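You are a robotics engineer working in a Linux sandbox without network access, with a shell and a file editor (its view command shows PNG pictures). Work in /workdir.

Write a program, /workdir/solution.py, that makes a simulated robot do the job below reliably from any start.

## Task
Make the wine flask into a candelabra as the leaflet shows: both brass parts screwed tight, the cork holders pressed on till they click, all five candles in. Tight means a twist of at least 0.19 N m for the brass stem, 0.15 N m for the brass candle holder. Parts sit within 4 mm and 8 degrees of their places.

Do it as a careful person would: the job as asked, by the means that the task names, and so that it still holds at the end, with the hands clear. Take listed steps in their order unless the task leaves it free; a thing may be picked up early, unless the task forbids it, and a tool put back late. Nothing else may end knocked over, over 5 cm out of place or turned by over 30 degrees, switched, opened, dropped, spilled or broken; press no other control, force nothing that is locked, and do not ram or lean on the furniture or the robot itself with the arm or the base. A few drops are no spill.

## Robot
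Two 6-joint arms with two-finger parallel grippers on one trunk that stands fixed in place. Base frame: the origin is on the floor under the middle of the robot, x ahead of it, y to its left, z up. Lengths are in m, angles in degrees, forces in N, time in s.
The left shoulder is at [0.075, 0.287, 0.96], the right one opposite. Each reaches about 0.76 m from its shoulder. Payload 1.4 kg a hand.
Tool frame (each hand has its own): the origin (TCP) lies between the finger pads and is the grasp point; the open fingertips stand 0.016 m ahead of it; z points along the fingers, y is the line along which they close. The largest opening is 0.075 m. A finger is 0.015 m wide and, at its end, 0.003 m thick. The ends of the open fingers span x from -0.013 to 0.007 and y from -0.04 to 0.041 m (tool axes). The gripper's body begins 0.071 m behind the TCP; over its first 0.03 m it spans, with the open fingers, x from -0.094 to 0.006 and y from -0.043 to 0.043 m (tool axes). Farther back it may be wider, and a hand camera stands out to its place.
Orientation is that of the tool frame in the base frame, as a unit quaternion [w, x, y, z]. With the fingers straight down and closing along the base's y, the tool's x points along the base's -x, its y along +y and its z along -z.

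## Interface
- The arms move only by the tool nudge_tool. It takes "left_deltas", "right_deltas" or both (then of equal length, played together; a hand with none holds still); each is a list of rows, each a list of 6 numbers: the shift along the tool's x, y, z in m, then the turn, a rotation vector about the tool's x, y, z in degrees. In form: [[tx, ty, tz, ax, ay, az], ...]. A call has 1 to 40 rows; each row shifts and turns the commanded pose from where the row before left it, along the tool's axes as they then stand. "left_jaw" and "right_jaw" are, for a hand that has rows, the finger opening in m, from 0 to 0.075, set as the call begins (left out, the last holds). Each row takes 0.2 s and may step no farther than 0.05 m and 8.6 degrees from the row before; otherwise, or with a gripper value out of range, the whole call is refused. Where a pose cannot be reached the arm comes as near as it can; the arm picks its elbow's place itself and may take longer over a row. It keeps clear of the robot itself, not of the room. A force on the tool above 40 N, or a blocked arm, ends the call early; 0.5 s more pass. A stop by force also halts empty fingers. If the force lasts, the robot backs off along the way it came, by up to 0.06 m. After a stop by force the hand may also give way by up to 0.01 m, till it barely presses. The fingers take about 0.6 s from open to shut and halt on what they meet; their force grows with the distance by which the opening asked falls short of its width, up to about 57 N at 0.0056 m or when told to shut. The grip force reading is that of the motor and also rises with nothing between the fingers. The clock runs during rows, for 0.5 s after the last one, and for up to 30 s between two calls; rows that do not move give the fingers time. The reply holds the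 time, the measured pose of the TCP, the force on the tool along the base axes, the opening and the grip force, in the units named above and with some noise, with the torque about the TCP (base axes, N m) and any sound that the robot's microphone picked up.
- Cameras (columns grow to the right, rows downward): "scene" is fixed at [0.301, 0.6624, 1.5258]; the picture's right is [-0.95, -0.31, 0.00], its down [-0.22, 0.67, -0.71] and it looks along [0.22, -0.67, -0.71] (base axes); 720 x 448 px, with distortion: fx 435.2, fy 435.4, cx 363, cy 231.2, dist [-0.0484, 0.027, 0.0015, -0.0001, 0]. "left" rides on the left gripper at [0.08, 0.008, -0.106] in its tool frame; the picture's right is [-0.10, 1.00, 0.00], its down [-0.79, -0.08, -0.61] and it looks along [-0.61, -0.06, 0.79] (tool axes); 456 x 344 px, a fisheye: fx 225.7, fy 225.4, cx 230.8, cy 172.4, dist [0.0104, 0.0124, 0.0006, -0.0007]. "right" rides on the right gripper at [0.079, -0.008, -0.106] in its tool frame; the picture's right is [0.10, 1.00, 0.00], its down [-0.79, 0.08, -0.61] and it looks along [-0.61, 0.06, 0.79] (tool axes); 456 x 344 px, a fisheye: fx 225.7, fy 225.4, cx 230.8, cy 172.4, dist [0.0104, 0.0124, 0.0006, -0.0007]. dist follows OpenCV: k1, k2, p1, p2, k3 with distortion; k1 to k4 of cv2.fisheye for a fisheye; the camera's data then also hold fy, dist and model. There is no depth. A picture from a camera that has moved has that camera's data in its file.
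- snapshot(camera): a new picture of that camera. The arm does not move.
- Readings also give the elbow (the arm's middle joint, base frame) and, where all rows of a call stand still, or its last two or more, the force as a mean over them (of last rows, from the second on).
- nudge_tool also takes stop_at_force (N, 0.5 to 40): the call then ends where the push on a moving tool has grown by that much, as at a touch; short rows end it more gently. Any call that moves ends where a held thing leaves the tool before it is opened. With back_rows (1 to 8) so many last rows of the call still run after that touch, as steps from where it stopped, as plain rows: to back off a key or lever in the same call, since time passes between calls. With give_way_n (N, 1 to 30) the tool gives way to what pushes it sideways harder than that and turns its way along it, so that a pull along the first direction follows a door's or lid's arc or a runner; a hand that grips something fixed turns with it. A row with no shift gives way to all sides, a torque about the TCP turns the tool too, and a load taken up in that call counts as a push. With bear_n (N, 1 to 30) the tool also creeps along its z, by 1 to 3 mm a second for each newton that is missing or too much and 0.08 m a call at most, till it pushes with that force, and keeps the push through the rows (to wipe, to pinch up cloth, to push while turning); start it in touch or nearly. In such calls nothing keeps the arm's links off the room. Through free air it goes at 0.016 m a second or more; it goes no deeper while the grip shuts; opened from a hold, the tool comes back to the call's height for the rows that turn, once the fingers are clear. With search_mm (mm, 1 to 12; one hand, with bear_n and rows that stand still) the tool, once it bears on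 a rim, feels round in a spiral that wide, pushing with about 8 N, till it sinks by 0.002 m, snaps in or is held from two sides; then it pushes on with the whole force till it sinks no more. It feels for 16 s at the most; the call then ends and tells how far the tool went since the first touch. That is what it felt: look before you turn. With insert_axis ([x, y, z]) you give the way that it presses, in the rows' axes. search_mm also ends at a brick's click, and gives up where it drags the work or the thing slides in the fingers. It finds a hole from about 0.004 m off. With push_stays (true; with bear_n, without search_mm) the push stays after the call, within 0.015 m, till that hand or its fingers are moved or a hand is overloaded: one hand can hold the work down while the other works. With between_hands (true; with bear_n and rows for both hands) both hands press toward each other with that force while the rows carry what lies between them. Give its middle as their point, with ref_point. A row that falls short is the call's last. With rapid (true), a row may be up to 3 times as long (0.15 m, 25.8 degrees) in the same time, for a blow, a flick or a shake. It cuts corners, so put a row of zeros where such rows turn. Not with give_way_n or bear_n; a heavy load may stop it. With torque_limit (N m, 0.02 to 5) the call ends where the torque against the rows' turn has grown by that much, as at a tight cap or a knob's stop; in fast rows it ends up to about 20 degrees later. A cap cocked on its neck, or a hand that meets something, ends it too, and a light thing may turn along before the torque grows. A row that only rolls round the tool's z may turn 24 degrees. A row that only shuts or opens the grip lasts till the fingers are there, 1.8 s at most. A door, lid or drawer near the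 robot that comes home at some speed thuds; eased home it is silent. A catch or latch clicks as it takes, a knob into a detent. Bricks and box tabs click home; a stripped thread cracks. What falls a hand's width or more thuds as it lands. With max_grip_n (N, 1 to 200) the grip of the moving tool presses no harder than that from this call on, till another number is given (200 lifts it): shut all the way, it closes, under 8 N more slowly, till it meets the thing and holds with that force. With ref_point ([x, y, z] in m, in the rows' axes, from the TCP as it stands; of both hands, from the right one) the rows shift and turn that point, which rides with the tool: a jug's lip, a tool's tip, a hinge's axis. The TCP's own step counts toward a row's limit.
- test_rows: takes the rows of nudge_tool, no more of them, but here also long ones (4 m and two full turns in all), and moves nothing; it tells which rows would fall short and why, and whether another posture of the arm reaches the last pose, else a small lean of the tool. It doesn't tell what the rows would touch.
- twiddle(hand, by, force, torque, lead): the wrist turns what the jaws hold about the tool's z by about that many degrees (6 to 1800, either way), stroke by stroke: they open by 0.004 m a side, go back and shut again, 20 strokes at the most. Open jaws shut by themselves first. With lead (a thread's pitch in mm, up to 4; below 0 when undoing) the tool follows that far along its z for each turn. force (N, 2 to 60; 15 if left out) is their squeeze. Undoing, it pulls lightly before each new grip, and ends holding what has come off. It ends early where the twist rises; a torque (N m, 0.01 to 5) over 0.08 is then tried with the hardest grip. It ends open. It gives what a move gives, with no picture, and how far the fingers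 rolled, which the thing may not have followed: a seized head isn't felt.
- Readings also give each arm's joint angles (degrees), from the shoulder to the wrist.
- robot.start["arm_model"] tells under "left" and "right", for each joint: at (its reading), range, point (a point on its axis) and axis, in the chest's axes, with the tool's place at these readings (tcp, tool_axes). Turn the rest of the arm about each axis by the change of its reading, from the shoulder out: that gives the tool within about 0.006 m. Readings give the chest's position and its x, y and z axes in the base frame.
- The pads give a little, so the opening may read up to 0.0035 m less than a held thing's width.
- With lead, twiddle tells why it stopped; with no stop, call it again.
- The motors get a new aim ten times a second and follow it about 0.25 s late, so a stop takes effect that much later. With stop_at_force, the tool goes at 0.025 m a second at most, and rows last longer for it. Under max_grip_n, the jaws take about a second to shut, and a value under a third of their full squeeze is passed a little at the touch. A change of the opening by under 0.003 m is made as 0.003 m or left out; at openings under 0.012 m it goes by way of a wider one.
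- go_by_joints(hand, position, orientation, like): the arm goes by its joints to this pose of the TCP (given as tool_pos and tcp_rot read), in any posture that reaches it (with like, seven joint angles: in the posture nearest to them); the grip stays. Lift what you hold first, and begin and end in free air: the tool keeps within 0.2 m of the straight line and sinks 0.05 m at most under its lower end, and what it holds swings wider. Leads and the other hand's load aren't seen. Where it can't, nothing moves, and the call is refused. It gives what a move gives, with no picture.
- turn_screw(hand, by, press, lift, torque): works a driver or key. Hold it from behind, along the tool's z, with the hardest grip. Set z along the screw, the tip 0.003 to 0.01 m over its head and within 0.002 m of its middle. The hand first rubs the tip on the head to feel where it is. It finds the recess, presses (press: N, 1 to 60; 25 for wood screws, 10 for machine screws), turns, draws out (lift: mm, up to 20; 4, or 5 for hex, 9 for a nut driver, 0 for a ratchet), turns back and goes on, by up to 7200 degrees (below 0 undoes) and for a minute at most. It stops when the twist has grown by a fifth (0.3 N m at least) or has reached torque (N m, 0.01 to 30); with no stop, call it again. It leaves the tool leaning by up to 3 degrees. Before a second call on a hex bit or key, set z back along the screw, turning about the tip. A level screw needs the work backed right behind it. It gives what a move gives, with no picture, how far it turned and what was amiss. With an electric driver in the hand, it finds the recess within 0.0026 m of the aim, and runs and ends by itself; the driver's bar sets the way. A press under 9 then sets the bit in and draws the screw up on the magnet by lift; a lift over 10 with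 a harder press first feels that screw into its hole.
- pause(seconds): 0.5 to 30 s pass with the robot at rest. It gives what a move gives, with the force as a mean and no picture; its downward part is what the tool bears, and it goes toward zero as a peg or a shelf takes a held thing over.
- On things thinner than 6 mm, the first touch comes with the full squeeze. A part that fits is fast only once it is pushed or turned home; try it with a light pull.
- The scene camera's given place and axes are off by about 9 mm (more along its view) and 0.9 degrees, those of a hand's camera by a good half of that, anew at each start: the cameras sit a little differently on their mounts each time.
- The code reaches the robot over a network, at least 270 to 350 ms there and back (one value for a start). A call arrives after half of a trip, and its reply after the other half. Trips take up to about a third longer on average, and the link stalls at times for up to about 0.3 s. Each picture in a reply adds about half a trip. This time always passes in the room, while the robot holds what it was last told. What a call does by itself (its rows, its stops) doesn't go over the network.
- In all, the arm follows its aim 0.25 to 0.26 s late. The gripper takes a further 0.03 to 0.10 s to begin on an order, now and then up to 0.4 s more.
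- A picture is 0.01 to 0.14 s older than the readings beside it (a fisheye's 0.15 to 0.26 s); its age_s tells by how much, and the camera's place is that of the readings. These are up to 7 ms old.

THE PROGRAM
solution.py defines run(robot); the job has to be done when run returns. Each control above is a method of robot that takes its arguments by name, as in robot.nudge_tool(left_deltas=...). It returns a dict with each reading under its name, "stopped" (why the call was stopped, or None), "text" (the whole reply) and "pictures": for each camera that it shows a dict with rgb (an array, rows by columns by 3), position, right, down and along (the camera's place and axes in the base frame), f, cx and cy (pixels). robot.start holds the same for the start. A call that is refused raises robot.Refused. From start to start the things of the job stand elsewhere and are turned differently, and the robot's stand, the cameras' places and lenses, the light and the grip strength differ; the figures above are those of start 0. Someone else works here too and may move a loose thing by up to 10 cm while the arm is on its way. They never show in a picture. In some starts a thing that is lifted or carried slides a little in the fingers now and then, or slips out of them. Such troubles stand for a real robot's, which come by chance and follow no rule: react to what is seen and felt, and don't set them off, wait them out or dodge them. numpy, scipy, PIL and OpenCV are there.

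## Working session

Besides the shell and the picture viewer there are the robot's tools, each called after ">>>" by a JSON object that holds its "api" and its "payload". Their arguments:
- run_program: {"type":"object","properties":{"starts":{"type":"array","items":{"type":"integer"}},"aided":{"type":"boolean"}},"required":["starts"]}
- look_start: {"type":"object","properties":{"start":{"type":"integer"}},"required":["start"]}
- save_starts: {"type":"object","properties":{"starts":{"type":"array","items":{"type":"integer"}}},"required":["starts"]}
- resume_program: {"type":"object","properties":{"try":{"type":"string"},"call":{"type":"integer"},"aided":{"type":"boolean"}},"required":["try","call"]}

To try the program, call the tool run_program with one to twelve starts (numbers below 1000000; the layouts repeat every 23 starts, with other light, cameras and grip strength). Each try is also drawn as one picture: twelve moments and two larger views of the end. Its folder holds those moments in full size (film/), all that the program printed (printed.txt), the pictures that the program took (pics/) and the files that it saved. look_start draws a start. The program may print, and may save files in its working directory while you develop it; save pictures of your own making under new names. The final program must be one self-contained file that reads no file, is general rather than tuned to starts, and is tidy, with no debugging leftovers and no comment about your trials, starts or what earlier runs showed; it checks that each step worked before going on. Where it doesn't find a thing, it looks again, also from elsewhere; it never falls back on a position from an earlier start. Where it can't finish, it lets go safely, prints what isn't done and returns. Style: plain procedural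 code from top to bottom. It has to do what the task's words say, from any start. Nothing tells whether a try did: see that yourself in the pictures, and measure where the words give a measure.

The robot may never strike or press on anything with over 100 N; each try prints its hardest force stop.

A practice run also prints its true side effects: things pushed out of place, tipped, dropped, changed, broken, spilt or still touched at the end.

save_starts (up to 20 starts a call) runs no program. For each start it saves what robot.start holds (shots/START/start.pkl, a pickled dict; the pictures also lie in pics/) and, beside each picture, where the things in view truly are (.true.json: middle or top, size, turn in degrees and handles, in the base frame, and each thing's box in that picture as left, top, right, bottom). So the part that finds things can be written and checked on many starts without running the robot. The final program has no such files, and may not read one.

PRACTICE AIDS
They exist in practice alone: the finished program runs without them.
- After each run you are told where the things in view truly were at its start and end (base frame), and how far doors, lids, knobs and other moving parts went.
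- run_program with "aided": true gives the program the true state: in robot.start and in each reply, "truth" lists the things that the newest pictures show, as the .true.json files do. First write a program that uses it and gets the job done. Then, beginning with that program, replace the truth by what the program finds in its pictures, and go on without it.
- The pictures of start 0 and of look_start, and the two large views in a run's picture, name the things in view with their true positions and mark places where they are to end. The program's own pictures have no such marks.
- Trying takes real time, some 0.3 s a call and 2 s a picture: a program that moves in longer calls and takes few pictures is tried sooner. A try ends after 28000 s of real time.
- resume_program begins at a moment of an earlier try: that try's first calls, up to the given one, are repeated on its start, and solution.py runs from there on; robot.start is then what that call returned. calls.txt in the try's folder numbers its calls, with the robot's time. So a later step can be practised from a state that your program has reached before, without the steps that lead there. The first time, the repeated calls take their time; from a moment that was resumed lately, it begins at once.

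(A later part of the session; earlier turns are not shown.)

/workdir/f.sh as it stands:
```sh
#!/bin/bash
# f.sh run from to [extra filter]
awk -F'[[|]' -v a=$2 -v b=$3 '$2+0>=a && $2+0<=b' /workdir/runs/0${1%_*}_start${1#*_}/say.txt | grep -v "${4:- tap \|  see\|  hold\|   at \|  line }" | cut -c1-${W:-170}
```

```bash
cd /workdir && cat src/f_survey.py
```

```text
# ---------------------------------------------------------------- finding the things on the table

KIT = dict(flask=1, rack=1, pan=1, bead=1, stem=1, pale=1, dark=1, dish=5, holder=1, cork=4, red=4, white=1)
NAMES = dict(flask='flask', rack='candle rack', pan='copper pan', bead='bead', stem='brass stem', pale='pale arm',
             dark='dark arm', dish='drip dish', holder='brass holder', cork='cork holder', red='red candle',
             white='white candle')
TWINS = {('cork', 'holder'): ([0.01, 1, 0], 1.03), ('dark', 'pale'): ([0, 0, 1], 0.66)}
TABLE_GREEN = (125, 0.14, 0.4), (178, 0.36, 9)
TABLE_LILAC = (235, 0.14, 0.4), (285, 0.4, 9)
PAPER = (-60, 0, 0.4), (300, 0.13, 9)
ON_ITS_ROD = spin(1, 104)                   # the stem when it lies on its cap's edge and the end of its rod
PROPPED = np.array([0, 0, 4, 7, 7, 0])      # how a part that leans on another may be off
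CELL = 5
GRID = np.stack(np.mgrid[100:950:CELL, -660:650:CELL, TABLE:TABLE + 1], -1)[:, :, 0]


def ground(picture, height=0.0):
    """Where each pixel's ray comes down to this height over the table."""
    eye, axes = pose(picture['camera'])
    rays = picture['rays'] @ axes.T
    return eye + rays * (TABLE + height - eye[2]) / np.minimum(rays[..., 2:], -0.01)


def bare(picture):
    return (coloured(picture, TABLE_GREEN) | coloured(picture, TABLE_LILAC)) & picture['framed']


def on_grid(layer, points):
    cells = ((points - GRID[0, 0])[..., :2] / CELL + 0.5).clip(0, np.subtract(layer.shape, 1)).astype(int)
    return layer[cells[..., 0], cells[..., 1]]


def depth_in(region):
    return CELL * cv2.distanceTransform(np.uint8(region), cv2.DIST_L2, 5).clip(0, 200)


def chart(picture):
    """Maps the table: how far each cell is from its edge, from anything on it and from the leaflet."""
    eye = pose(picture['camera'])
    layers = np.uint8(np.dstack([bare(picture), coloured(picture, PAPER)]))
    layers = cv2.remap(layers, project(picture, eye, GRID).astype(np.float32), None, cv2.INTER_NEAREST)
    layers *= norm(GRID - eye[0])[..., None] < 2 * (eye[0][2] - TABLE)
    JOB['bare'] = JOB.get('bare', False) | (cv2.morphologyEx(layers[..., 0], cv2.MORPH_OPEN, np.ones((4, 4))) > 0)
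    paper = cv2.morphologyEx(layers[..., 1], cv2.MORPH_CLOSE, np.ones((3, 3)))
    JOB['paper'] = JOB.get('paper', False) | (cv2.morphologyEx(paper, cv2.MORPH_OPEN, np.ones((4, 4))) > 0)
    table = np.zeros_like(paper)
    expanse = np.argwhere(cv2.morphologyEx(np.uint8(JOB['bare']), cv2.MORPH_OPEN, np.ones((15, 15))))
    if len(expanse):
        cv2.fillConvexPoly(table, cv2.convexHull(np.int32(expanse[:, ::-1])), 1)
    _, labels, stats, _ = cv2.connectedComponentsWithStats(np.uint8(JOB['paper'] & ~JOB['bare']))
    leaflet = (labels > 0) & (stats[labels, cv2.CC_STAT_AREA] > 400) & (GRID[..., 0] > 450)
    table_ends = table * (abs(GRID[..., 1] + 100) > 450)
    clutter = cv2.morphologyEx(table_ends * ~JOB['bare'], cv2.MORPH_OPEN, np.ones((12, 12)))
    JOB.update(inside=depth_in(np.pad(table[1:-1, 1:-1], 1)), free=depth_in(JOB['bare']),
               leaflet=depth_in(~leaflet), clutter=depth_in(clutter == 0))


def unexplained(picture):
    """The pixels that look at the table and show no known thing."""
    points = ground(picture)[::2, ::2]
    clear = on_grid(JOB['inside'], points) > 10
    clear[clear] = in_sight(picture, pose(picture['camera']), points[clear], blockers(picture['hand']))
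    return cv2.erode(cv2.resize(np.uint8(clear), picture['tone'].shape[1::-1]), np.ones((3, 3))) > 0


def rest(kind, centre, R):
    """The pose in which a part that is turned thus, with its middle over this point, touches the table."""
    centres, halves, radii = np.split(SHAPES[kind]['bounds'], [3, 6], 1)
    lowest = (centres @ R[2] - halves @ abs(R[2]) - radii[:, 0] * norm(R[2, :2])).min()
    return np.r_[(centre - R @ SHAPES[kind]['middle'])[:2], TABLE - lowest], R


def settle(kind, centre, R):
    """The nearest pose in which a part rests on the table alone."""
    if abs(R[2, 2]) > 0.7:
        R = turn_onto(R[:, 2], np.sign(R[2, 2]) * UP) @ R
    elif kind in WOODEN:
        R = turn_onto(R[:, 1], np.sign(R[2, 1]) * UP) @ R
    else:
        R = spin(2, heading(R[:, 2])) @ (ON_ITS_ROD if kind == 'stem' and R[2, 2] < -0.12 else spin(1, 90))
    return rest(kind, centre, R)


def resting(kind, points, fallen):
    """The poses in which a part may rest so as to cover these points."""
    form = SHAPES[kind]
    lengthwise = heading(np.linalg.eigh(np.cov(points[:, :2].T))[1][:, 1])
    ways = [spin(2, lengthwise)]
    if kind in CANDLES:
        ways += list(spin(2, lengthwise + np.array([0, 180])) @ spin(1, 90))
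    elif kind == 'stem' or (fallen and kind in ('bead', 'holder', 'cork')):
        for lying in [spin(1, 90)] + [ON_ITS_ROD] * (kind == 'stem'):
            ways += list(spin(2, np.arange(0, 360, 20)) @ lying)
    elif fallen and kind in WOODEN:
        ways += list(ways[0] @ spin(0, [-90, 90]))
    if fallen and kind in ('holder', 'cork', *DISCS, *WOODEN):
        ways.append(ways[0] @ spin(0, 180))
    return [settle(kind, points.mean(0) + R @ (form['middle'] - form['core'].mean(0)), R) for R in ways]


def propped(kind, p, R):
    """The poses near a resting one in which one side of a part is propped up on another part."""
    form = SHAPES[kind]
    for side in level(heading(R[:, 0] if kind in WOODEN else R[:, 2]) + np.arange(0, 360, 90)):
        angle = min(20, np.degrees(16 / np.ptp(form['skin'] @ R.T @ side)))
        yield rest(kind, p + R @ form['middle'], turn(angle * np.cross(side, UP)) @ R)


def likeness(fit):
    """Ranks a fit. A part that is upside down hides its hollow, so its outline fits more easily."""
    return fit['shown'] > 0.7 and fit['score'] + 0.2 * fit['colour'] - 0.12 * (fit['R'][2, 2] < -0.7)


def candidates(picture, kind, clear):
    """Fits of one kind of part to the patches of its colour that the table surrounds.
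    Even a poor fit is noted as a glimpse, for a closer look should such a part be missing."""
    form, solids, eye = SHAPES[kind], blockers(picture['hand']), pose(picture['camera'])[0]
    alike = coloured(picture, form['colour'])
    patches = cv2.morphologyEx(np.uint8(alike & clear), cv2.MORPH_OPEN, np.ones((2, 2)))
    count, labels = cv2.connectedComponents(cv2.morphologyEx(patches, cv2.MORPH_CLOSE, np.ones((4, 4))))
    places = ground(picture, 125 if kind == 'flask' else 0.6 * form['size'].min())
    spread = np.diag((ON_TABLE * (12 + form['size'].max() / 25)) ** 2 + np.array([0, 0, 8, 2, 2, 0]) ** 2)
    for label in range(1, count):
        points = places[labels == label]
        extent = norm(np.ptp(points, axis=0)) / form['size'].max()
        if len(points) < 25 or not 0.4 < extent < 3.5 or norm(points.mean(0) - eye) > min(560, 3 * (eye[2] - TABLE)):
            continue
        fits = [match(picture, form, p, R, spread, solids) for p, R in resting(kind, points, kind in JOB['fallen'])]
        fits = sorted([dict(fit, kind=kind, leaning=False) for fit in fits], key=likeness, reverse=True)
        for flat in fits[:2] if kind in JOB['fallen'] else ():
            for p, R in propped(kind, flat['p'], flat['R']) if flat['score'] > 0.25 else ():
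                fit = match(picture, form, p, R, spread + variance(PROPPED), solids)
                fits.append(dict(fit, kind=kind, leaning=True))
        fit = max(fits, key=lambda fit: likeness(fit) - 0.05 * fit['leaning'])
        note(picture, None, fit)
        if fit['score'] > 0.4 and fit['colour'] > 0.5:
            JOB['glimpses'].append((kind, fit['p'] + fit['R'] @ form['middle'], fit['score']))
        if fit['shown'] > 0.7 and fit['score'] > 0.58 - 0.1 * (kind == 'dish') and fit['colour'] > 0.5:
            hull = cv2.fillConvexPoly(np.zeros_like(patches), cv2.convexHull(np.int32(fit['pixels'])), 1)
            ring = cv2.dilate(hull, np.ones((13, 13))) > cv2.dilate(hull, np.ones((7, 7)))
            if kind in JOB['fallen'] and clear[ring].mean() > 0.2:
                ring &= clear
            if bare(picture)[ring].mean() > 0.35 + (alike & ~hull.astype(bool))[ring].mean():
                yield fit


def sample(picture, thing, layer, points):
    """What a layer of the picture holds at these points of a thing; not a number where something is in the way."""
    eye, (p, R) = pose(picture['camera']), pose(thing)
    points = p + points @ R.T
    clear = in_sight(picture, eye, points, blockers(picture['hand'], thing))
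    values = cv2.remap(np.float32(layer), np.float32(project(picture, eye, points)), None, cv2.INTER_LINEAR)
    return np.where(clear, values, np.nan)


def right_way_round(picture, thing, swapped):
    """How clearly a part lies as is thought, and not at the swapped pose. A candle shows it by its point, an arm by
    its pegs, a holder by the wide socket in its top, and a pan or dish by its plain underside."""
    kind, form, (p, R) = thing['kind'], thing['form'], pose(thing)
    if kind in CANDLES:
        spread, solids = variance([4, 4, 2, 2, 2, 2]), blockers(picture['hand'], thing)
        known, other = (likeness(match(picture, form, *way, spread, solids)) for way in ((p, R), swapped))
        return known - other if known and other else 0
    if kind in WOODEN:
        pegs = [[(side * (PEG + x), 0, z) for side in (-1, 1) for x in range(-6, 7)] for z in (22, -8)]
        brass = sample(picture, thing, coloured(picture, BRASS) - 0.5 * bare(picture), np.array(pegs))
        return 0.5 * np.nan_to_num(brass[0] - brass[1]).mean()
    facing = unit(pose(picture['camera'])[0] - middle(thing)) @ R[:, 2]
    radii = form['size'][0] * np.linspace(0.15, 0.39, 4) if kind in DISCS else [1.2, 5.3, 9.8]
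    rings = np.multiply.outer(radii, FACETS) + (facing > 0) * form['size'] * UP
    tones = sample(picture, thing, np.log(picture['tone'].mean(2)), rings)
    if abs(facing) < 0.35 or np.isnan(tones).any():
        return 0
    if kind in DISCS:
        return facing * min(0.2, np.percentile(abs(np.diff(tones, axis=0)).max(0), 75) - 0.16)
    hole, ring, rim = abs(tones - np.median(tones[2])).mean(1)
    return facing * np.clip(ring - rim - 0.3 * max(hole - rim, 0.4), -0.2, 0.2)


def turned_round(picture, thing):
    """A part that has fallen may lie either way round. Sets right what is known of it, and tells if that was needed."""
    kind, form, (p, R) = thing['kind'], thing['form'], pose(thing)
    if 'agreement' not in thing or kind not in JOB['fallen'] - {'flask', 'stem', 'bead'}:
        return False
    swapped = rest(kind, p + R[:, 2] * (2 * form['core'].mean(0) - form['middle'])[2], R @ spin(0, 180))
    thing['agreement'] += right_way_round(picture, thing, swapped) / norm(pose(picture['camera'])[0] - p) ** 2
    say('  ENDS', kind, middle(thing).round(), tilt(thing), norm(pose(picture['camera'])[0] - p).round(), float(right_way_round(picture, thing, swapped)), thing['agreement'] < 0)
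    if thing['agreement'] >= 0:
        return False
    thing.update(p=swapped[0], R=swapped[1], agreement=-thing['agreement'])
    loosen(thing, 3 * ON_TABLE)
    return True


def confirm(picture, thing, fit):
    """Keeps count of how well a thing was seen, and tells parts of one shape apart by their tint."""
    thing['belief'] = min(thing['belief'] + fit['score'], 2 + fit['score'])
    for kinds, (weights, limit) in TWINS.items():
        if thing['kind'] in kinds and len(fit['tints']) > 30:
            thing['tints'].append(np.median(fit['tints'] @ weights))
            thing['kind'] = kinds[int(np.mean(thing['tints']) > limit)]
            thing['form'] = SHAPES[thing['kind']]
    turned_round(picture, thing)


def discover(picture):
    """Adds the parts that the picture shows and that aren't known yet: first those that hide others."""
    eye = pose(picture['camera'])[0]
    small = ['stem', 'pan', 'bead', 'holder', 'cork', 'dish', *JOB['fallen'] & {'red', 'white'}]
    for kinds in (['flask'], ['rack', 'pale', 'dark'], small):
        clear = unexplained(picture)
        fits = [fit for kind in kinds for fit in candidates(picture, kind, clear)]
        for fit in sorted(fits, key=lambda fit: 0.01 * fit['surprise'] - fit['score'] - 0.3 * fit['colour']):
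            kind, form = fit['kind'], SHAPES[fit['kind']]
            ray = fit['p'] + fit['R'] @ form['middle'] - eye
            p, R = (rest if fit['leaning'] else settle)(kind, eye, fit['R'])
            p[:2] += ray[:2] * (p + R @ form['middle'] - eye)[2] / ray[2]
            overlap = np.mean(clearance(p + form['core'] @ R.T, THINGS) < 1)
            if overlap > 0.4 * (kind in JOB['fallen']):
                continue
            thing = add(kind, None, p, R, 5 * ON_TABLE + PROPPED * (fit['leaning'] or overlap > 0))
            if JOB['fallen']:
                thing['agreement'] = 0
            J = sensitivity(picture['camera'], p) * (ON_TABLE > 0.1)[:, None]
            J[:, thing['at']] += np.eye(6)
            JOB['spread'][thing['at']] = J @ JOB['spread']
            JOB['spread'][:, thing['at']] = JOB['spread'] @ J.T
            for x in SLOTS if kind == 'rack' else ():
                add('red', thing, [x, 0, 5], np.eye(3), [0.5, 0.5, 0.3, 1, 1, 0])
            fit = track(picture, thing, least=0.45)
            if fit['good']:
                confirm(picture, thing, fit)
            else:
                forget(thing)


def find_again(picture, thing):
    """Looks all over the picture for the flask or the rack, which take their parts along when they are moved."""
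    riders = [other for other in THINGS if rides_on(other, thing)]
    THINGS[:] = others(*riders)
    fits = list(candidates(picture, thing['kind'], unexplained(picture)))
    THINGS.extend(riders)
    for fit in fits:
        if 8 < norm(fit['p'] - thing['p']) < 130:
            turned = wrap(heading(fit['R'][:, 0]) - heading(thing['R'][:, 0]), 180) * (thing['kind'] == 'rack')
            place(thing, None, np.r_[fit['p'][:2], TABLE], spin(2, turned) @ thing['R'], 8 * ON_TABLE)
            say('FOUND AGAIN', thing['kind'], thing['p'])
            track(picture, thing)


def take_bearings(picture, *but):
    """Tracks what rests on the table, which tells where the camera truly is. Returns the things with their fits."""
    eye = pose(picture['camera'])[0]
    near = [thing for kind in KIT for thing in every(kind)
            if thing['parent'] is None and thing not in but and norm(thing['p'] - eye) < 560]
    return [(thing, track(picture, thing, least=0.55)) for thing in near]


def study(picture):
    """Takes in all that a picture of the table shows."""
    hand = picture['hand']
    if not ARM[hand]['held']:
        track(picture, ARM[hand]['fingers'], least=0.45)
    for thing, fit in take_bearings(picture):
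        if fit['good']:
            confirm(picture, thing, fit)
        elif fit['shown'] > 0.5 and thing['kind'] in ('flask', 'rack') and mounted('flask'):
            find_again(picture, thing)
        elif fit['shown'] > 0.8 and fit['score'] < 0.45:
            thing['belief'] -= 1.2 - fit['colour']
            if thing['belief'] < 0:
                forget(thing)
    chart(picture)
    discover(picture)
    for rack in every('rack'):
        candles = [thing for thing in THINGS if thing['parent'] is rack]
        if len(candles) == len(SLOTS):
            tell_white(picture, candles)
    eye = pose(picture['camera'])
    seen = norm(GRID - eye[0]) < min(520, 2.5 * (eye[0][2] - TABLE))
    seen[seen] = in_sight(picture, eye, GRID[seen], blockers(hand))
    JOB['unseen'] *= np.where(depth_in(seen) > 20, 0.2, 1)


def tell_white(picture, candles):
    """The white candle is the one that has shown the least red."""
    eye, red = pose(picture['camera']), coloured(picture, SHAPES['red']['colour'])
    for candle in candles:
        points = np.linspace(spot(candle, 25 * UP), spot(candle, 70 * UP), 10)
        points = points[in_sight(picture, eye, points, blockers(picture['hand'], candle))]
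        x, y = project(picture, eye, points).round().astype(int).T
        candle['tints'] += list(red[y, x] - 0.5)
    white = min(candles, key=lambda candle: sum(candle['tints']))
    for candle in candles:
        candle['kind'] = 'white' if candle is white else 'red'
        candle['form'] = SHAPES[candle['kind']]
```

```bash
cd /workdir && ./py tools/w.py "54_222:106,107,108 54_227:96,97,98,101,102 54_219:176" 1 3; cat tools/w.py
```

```text
# w.py run pics scale cols [crop]: pictures with their fits
import sys,pickle,glob,numpy as np,cv2
from sheet import sheet,rundir
def files(d):
    fs=sorted(glob.glob(d+'/pics/*.png'),key=lambda f:int(f.split('/')[-1].split('_')[0]));n=sum(t=='snapshot' for t,c,r in pickle.load(open(d+'/log.pkl','rb')))
    return [None]+fs[len(fs)-n:]
def images(d):
    import os
    cams=[None]+[list(r['pictures'])[0] for t,c,r in pickle.load(open(d+'/log.pkl','rb')) if t=='snapshot']
    if len(glob.glob(d+'/pics/*.png'))>=len(cams)-1:
        F=files(d);return lambda k:cv2.imread(F[k])[...,::-1],cams
    J=pickle.load(open(d+'/jpg.pkl','rb'));return lambda k:cv2.imdecode(J[k],1)[...,::-1],cams
if __name__=='__main__':
    ims=[];sc=float(sys.argv[2]);crop=eval(sys.argv[4]) if len(sys.argv)>4 else None
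    for item in sys.argv[1].split():
        run,ks=item.split(':');d=rundir(run);get,cams=images(d);N=pickle.load(open(d+'/notes.pkl','rb'))
        for k in eval('['+ks+']'):
            im=cv2.resize((255*(get(abs(k))/255)**.75).astype(np.uint8),None,fx=sc,fy=sc,interpolation=cv2.INTER_CUBIC)
            for f in N:
                if f['pic']!=k or f['kind']=='fingers' or('good' not in f and f['score']<.5): continue
                col=(0,255,255) if f.get('good') else (255,0,0) if 'good' in f else (255,255,0);u=(f['pixels']/32+.5)*sc-.5
                for x,y in u.round().astype(int): im[y,x]=col
                cv2.putText(im,'%s %.0f %.0f'%(f['kind'],100*f['score'],f['surprise']),(int(u[:,0].max())+3,int(u[:,1].mean())),0,.4,col)
            if crop: im=im[int(crop[1]*sc):int(crop[3]*sc),int(crop[0]*sc):int(crop[2]*sc)].copy()
            cv2.putText(im,'%s %d %s'%(run,abs(k),cams[abs(k)][0]),(2,11),0,.4,(255,255,0));ims.append(im)
    sheet(ims,int(sys.argv[3]))
```

View /workdir/v/a.png

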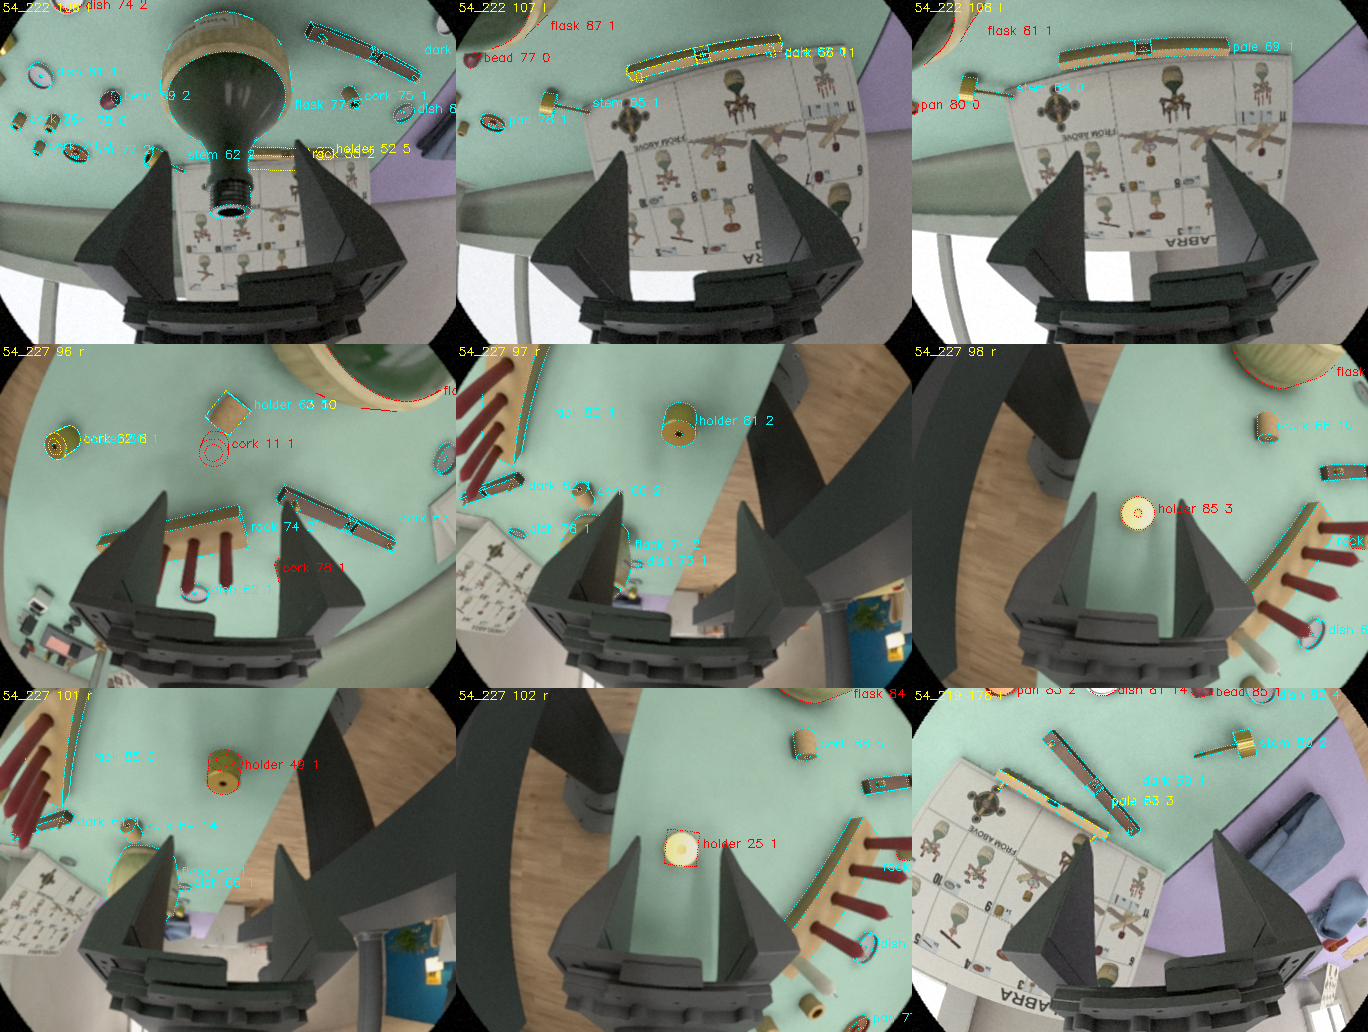

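```bash
cd /workdir && ./f.sh 54_228 870 960 'watch|tap|ENDS|  at' | head -30; echo ======; ./f.sh 54_223 990 1110 'watch|tap|ENDS [dprhw]|  at' | head -40; echo =====; ./f.sh 54_229 605 760 'watch|tap|ENDS [dprhw]|  at|hold'| head -50
```

```text
[873|225] STEP toss cork
[873|225] bring cork 3.66
[873|225] fetch cork right [ 482. -224.  754.] pitch 40.00
[877|226]   at 50 [ 0.1 -0.3 50.6] moved [-0.  0. -0.]
[879|227]   at 20 [-0.2 -0.3 21.2] moved [-0.  0. -0.]
[881|228]   at 0.30 [-0.3 -0.2  0.9] moved [-0.  0. -0.]
[882|228]   got 22.20 [-0.3 -0.3  0.6]
[884|229]   hold r 0.72 1 False [11.2  0.1 23.3] [-0.66  0.   -0.75]
[886|229] TOSS cork [ 445.  -97. 1013.] 59.12
[887|229] TEXT ['heard: thud, thud']
[893|229] STEP regain cork
[893|229]   watch right 2.45 215.00 True
[895|230]   ENDS dark [539. 256. 753.] 0.00 516.00 0.12 False
[897|230]   watch right 1.46 189.00 True
[901|231] surplus bead [489.14 171.39 752.  ]
[901|231] search ['cork'] [ 420. -120.  740.]
[901|231]   watch right 0.96 189.00 True
[903|232]   ENDS pale [546. -94. 753.] 0.01 235.00 0.37 False
[905|232] search ['cork'] [495. 165. 740.]
[905|232]   watch left 0.96 188.00 True
[907|233]   ENDS pale [546. -94. 753.] 0.01 384.00 0.12 False
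[909|233] search ['cork'] [ 485. -215.  740.]
[909|233]   watch right 0.93 189.00 True
[911|234]   ENDS pale [546. -94. 753.] 0.01 237.00 0.35 False
[911|234]   ENDS dish [ 583. -281.  744.] 0.00 273.00 0.14 False
[911|234]   ENDS holder [ 407. -390.  754.] 90.00 297.00 0.03 False
[911|234]   ENDS red [ 488. -374.  746.] 90.00 319.00 0.12 False
[913|234] search ['cork'] [320. -75. 740.]
[913|234]   watch left 1.02 189.00 True
[915|235]   ENDS dish [ 583. -281.  744.] 0.00 467.00 0.00 False
======
[991|242]   watch right 2.33 191.00 True
[993|243]   ENDS pan [569. 112. 745.] 0.00 422.00 0.03 False
[993|243]   ENDS dark [579. 200. 753.] 0.01 485.00 0.12 False
[995|243]   watch right 1.22 182.00 True
[997|244]   ENDS pan [569. 112. 745.] 0.00 517.00 0.03 False
[997|244]   ENDS dish [ 569. -262.  744.] 0.00 288.00 0.00 False
[997|244]   ENDS cork [ 517. -399.  752.] 90.00 244.00 0.00 False
[999|244] search ['red'] [ 320. -340.  740.]
[999|244]   watch right 0.93 225.00 True
[1001|245]   ENDS dish [ 569. -262.  744.] 0.00 366.00 0.00 False
[1001|245]   ENDS cork [ 517. -399.  752.] 90.00 314.00 -0.02 False
[1001|245]   ENDS red [ 326. -279.  747.] 90.00 250.00 0.25 False
[1003|245]   watch right 1.03 211.00 True
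[1005|246]   ENDS dish [ 570. -262.  744.] 0.00 357.00 0.07 False
[1005|246]   ENDS cork [ 517. -399.  752.] 90.00 376.00 0.00 False
[1005|246]   ENDS red [ 326. -279.  747.] 90.00 194.00 -0.12 False
[1007|246] bring red 8.69
[1007|246] fetch red right [ 326. -279.  747.] pitch 0.00
[1011|247]   ENDS red [ 326. -279.  747.] 90.00 170.00 0.02 False
[1011|247]   at 50 [-1.8  0.2 50.2] moved [-0.1  0.1  0. ]
[1013|248]   ENDS red [ 326. -279.  747.] 90.00 140.00 0.01 False
[1013|248]   at 20 [-1.5  0.3 19.9] moved [ 0. -0.  0.]
[1015|249]   at 0.30 [-0.   0.2  1.7] moved [ 0. -0.  0.]
[1016|249]   got 12.10 [-0.6  0.3  0.6]
[1018|250]   hold r 0.66 2 False [60.9  0.2 12.2] [-1.   -0.   -0.03]
[1021|251]   hold r 0.55 3 False [61.   0.4 13.4] [-1.   -0.01 -0.05]
[1021|251] RESULT red red candle 2 11.56 3
[1025|252]   hold r 0.54 2 False [61.   0.5 14. ] [-1.   -0.01 -0.06]
[1025|252] put red [ 343. -501.  746.]
[1028|253]   hold r 0.69 1 False [61.1  0.5 14. ] [-1.   -0.01 -0.06]
[1030|254]   hold r 0.70 0 False [61.1  0.5 14. ] [-1.   -0.01 -0.06]
[1037|255] STEP toss holder
[1037|255] shift holder 23.41 19
[1037|255] fetch holder right [ 649. -273.  755.] pitch 32.00
[1041|256] TROUBLE the brass holder is not where it was 
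[1047|256]   watch left 2.54 212.00 True
[1049|257]   ENDS pan [569. 112. 745.] 0.00 339.00 0.16 False
[1049|257]   ENDS dish [ 570. -262.  744.] 0.00 506.00 0.00 False
[1051|257]   watch right 1.11 171.00 True
[1053|258]   ENDS pan [569. 112. 745.] 0.00 507.00 0.05 False
=====
[606|154]     tap [-2.7 -0.9]
[607|154]     tap [-1.9 -0.1]
[609|154]   got 22.60 [-0.5  0.3 -0. ]
[611|155]   hold r 0.66 0 False [10.1  0.1 23. ] [-0.65 -0.   -0.76]
[613|155] TOSS cork [ 634. -187.  901.] 37.82
[620|155] STEP regain cork
[620|155]   watch right 2.38 214.00 True
[622|156]   ENDS dark [569. 384. 753.] 0.00 538.00 0.05 False
[624|156]   watch right 1.68 178.00 True
[628|157] search ['cork'] [ 725. -205.  740.]
[628|157]   watch right 2.54 300.00 True
[630|158]   ENDS cork [ 724. -204.  752.] 90.00 294.00 -0.09 True
[632|158]   watch right 1.59 224.00 True
[634|159]   ENDS cork [ 723. -203.  752.] 90.00 246.00 0.04 False
[636|159] shift cork 22.35 23
[636|159] fetch cork right [ 723. -203.  752.] pitch 51.00
[640|160]   ENDS cork [ 724. -203.  752.] 90.00 166.00 0.09 False
[640|160]   at 50 [ 1.7  0.  60.8] moved [0.5 0.4 0. ]
[642|161]   ENDS cork [ 724. -203.  752.] 90.00 156.00 0.03 False
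[642|161]   at 20 [ 1.5  0.8 31.3] moved [0.6 0.2 0. ]
[644|162]   at 0.30 [2.  0.9 5.8] moved [ 0.4 -0.1 -0. ]
[645|162]     tap [-2.1 -0.9]
[647|162]     tap [-1.7 -0.8]
[648|162]     tap [-1.1 -0.8]
[649|162]   got 22.30 [0.9 0.7 1.7]
[651|163]   hold r 0.39 1 False [-9.   0.  23.6] [ 0.64 -0.   -0.77]
[651|163] put cork [ 550. -295.  740.]
[654|164]   hold r 0.72 2 False [-9.4  0.5 23.4] [ 0.66 -0.02 -0.75]
[656|165]   hold r 0.78 11 False [-9.2  0.9 23.8] [ 0.66 -0.03 -0.75]
[661|166] TROUBLE the cork holder is not where it was put 
[667|166]   watch right 2.55 227.00 True
[669|167]   ENDS dark [569. 384. 753.] 0.00 538.00 0.02 False
[669|167]   ENDS cork [ 553. -296.  752.] 90.00 520.00 0.01 False
[671|167]   watch right 1.59 193.00 True
[673|168]   ENDS pale [ 495. -480.  753.] 0.00 283.00 0.14 False
[675|168]   watch right 1.08 182.00 True
[677|169]   ENDS pale [ 495. -480.  753.] 0.00 323.00 0.15 False
[679|169] bring cork 6.31
[679|169] fetch cork right [ 553. -296.  752.] pitch 5.00
[683|170] TROUBLE the cork holder is not where it was 
[689|170]   watch right 2.52 209.00 True
[691|171]   ENDS dark [569. 384. 753.] 0.00 543.00 0.07 False
[691|171]   ENDS cork [ 553. -296.  752.] 90.00 494.00 0.02 False
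[693|171]   watch right 1.73 194.00 True
[697|172]   watch right 1.13 183.00 True
[699|173]   ENDS pale [ 495. -480.  753.] 0.00 328.00 0.15 False
[701|173] bring cork 7.05
[701|173] fetch cork right [ 553. -296.  752.] pitch 5.00
[705|174] TROUBLE the cork holder is not where it was 
[711|174]   watch left 2.38 210.00 True
```

```bash
cd /workdir && ./py tools/w.py "54_228:230,231,232 54_223:256,258,259 54_229:166,167,169" 1 3; sed -n 1,60p src/d_scene.py; sed -n 195,234p src/e_vision.py
```

```text
# ---------------------------------------------------------------- what is where: a Kalman filter over arms and things

THINGS = []
ERROR_SPREAD = np.r_[[1.2, 1.2, 1.2, 2.5, 2.5, 3], [0, .05, .12, .2, .25, .2], [.3] * 6, [5, 3, 3], [.4, .4]]
ERROR_MEAN = np.r_[[0] * 6, [0, .05, 0, .4, .6, .1], [.25, .35, .9, .5, .25, 0], [0, 0, 0], [0, 0]]
PLAY = np.array([0.15, 0.15, 0.15, 0.2, 0.2, 0.2])          # what a joint may be off by from one pose to the next
ON_TABLE = np.array([1, 1, 0.005, 0.01, 0.01, 0.4])         # how a thing that stands on the table may be off


def begin_scene(pictures):
    JOB['spread'] = variance(np.tile(np.r_[ERROR_SPREAD, PLAY], 2))
    JOB.update(fallen=set(), unseen=np.ones(GRID.shape[:2]), glimpses=[])
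    for number, hand in enumerate(HANDS):
        arm, picture = ARM[hand], pictures[hand]
        arm.update(at=slice(29 * number, 29 * number + 29), errors=np.r_[ERROR_MEAN, np.zeros(6)], looked=joints(hand))
        p, R = forward(hand, arm['read'])
        axes = Rotation.from_matrix(np.c_[picture['right'], picture['down'], picture['along']]).as_matrix()
        on_hand = (np.array(picture['position']) * 1000 - p) @ R, R.T @ axes
        arm.update(cast=1, white=np.full(3, 140, np.float32))
        balance(arm, np.float32(picture['rgb']), (55, 0.08, 60), (200, 0.45, 300))
        arm['cast'] = arm['white'] / arm['white'][1]
        arm['camera'] = place(dict(number=-1), hand, *on_hand, [5, 4, 5, 0.45, 0.45, 0.45])
        for kind, form in (('fingers', fingers(round(arm['opening'], 1))), ('palm', PALM)):
            arm[kind] = place(dict(number=-1, kind=kind, form=form), hand, np.zeros(3), np.eye(3), np.zeros(6))


def place(thing, parent, p, R, spread):
    """Sets a thing's pose on its parent (None, a hand or a thing), and how far off it may be."""
    if 'at' not in thing:
        thing['at'] = slice(len(JOB['spread']), len(JOB['spread']) + 6)
        JOB['spread'] = np.pad(JOB['spread'], (0, 6))
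    thing.update(parent=parent, p=np.array(p, float), R=R)
    JOB['spread'][thing['at']] = JOB['spread'][:, thing['at']] = 0
    loosen(thing, spread)
    return thing


def add(kind, parent, p, R, spread):
    thing = dict(number=len(JOB['spread']), kind=kind, form=SHAPES[kind], belief=0.0, tints=[], mounted=False)
    THINGS.append(place(thing, parent, p, R, spread))
    return thing


def hang(thing, parent, spread):
    """Lets a thing ride on another parent from now on."""
    (p, R), (origin, axes) = pose(thing), pose(parent)
    place(thing, parent, (p - origin) @ axes, axes.T @ R, spread)


def variance(spread):
    """A spread has one number for each unknown, or one column for each way in which they may change together."""
    return np.diag(np.square(spread)) if np.ndim(spread) == 1 else spread @ spread.T


def loosen(thing, spread):
    JOB['spread'][thing['at'], thing['at']] += variance(spread)


def pose(node):
    if node is None:
    x, y = pixels.round().astype(int).T
    aligned = picture['edges'][(heading(normals) / 22.5).round().astype(int) % 8, y, x]
    x, y = core.round().astype(int).T
    score = leverage(normals) @ (np.sqrt(clarity * aligned) * np.exp(-miss ** 2))
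    surprise = change @ np.linalg.solve(spread, change)
    return dict(p=origin, R=axes, weight=weight, pull=pull, error=error, pixels=pixels, shown=shown, change=change,
                score=score, surprise=surprise, merit=score - 0.004 * surprise, tints=picture['hsv'][y, x],
                colour=coloured(picture, form['colour'])[y, x].mean() if len(core) else 1)


def track(picture, thing, focus=None, least=0.5, upset=None, of=None):
    """Looks for a thing where it is expected and learns from a good fit. If it fits poorly there,
    it may have been upset by that much, itself or with the thing that it is part of."""
    centre = middle(thing) if focus is None else focus
    J = sensitivity(thing, centre) - sensitivity(picture['camera'], centre)
    spread, solids = J @ JOB['spread'] @ J.T, blockers(picture['hand'], *thing.get('parts', [thing]))
    fit = dict(match(picture, thing['form'], *pose(thing), spread, solids, focus), upset=False)
    if upset is not None and fit['merit'] < (0.72 if focus is None else least):
        own = J[:, (of or thing)['at']]
        other = match(picture, thing['form'], *pose(thing), spread + own @ variance(upset) @ own.T, solids, focus)
        if other['merit'] > fit['merit'] + 0.08 + 0.5 * max(fit['colour'] - other['colour'], 0):
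            fit = dict(other, upset=True)
    fit['good'] = fit['score'] > least + 0.05 * fit['upset'] and fit['surprise'] < 30
    if thing['parent'] is None and focus is None:
        mirrors_table = thing['kind'] in DISCS and abs(thing['R'][2, 2]) < 0.5
        fit['good'] &= fit['shown'] > 0.4 and (mirrors_table or fit['colour'] > 0.2 + 0.1 * fit['upset'])
    if fit['good']:
        if fit['upset']:
            loosen(of or thing, upset)
        doubt = max(1, 9 - 10 * fit['score']) * max(1, fit['surprise'] / 6)
        learn(np.pad(J, ((0, 1), (0, 0))), fit['weight'] / doubt, fit['pull'] / doubt, fit['error'] * doubt)
    note(picture, thing, fit)
    return fit


def photograph(hand):
    allow_for_play()
    return develop(hand, JOB['robot'].snapshot(camera=hand)['pictures'][hand])
```

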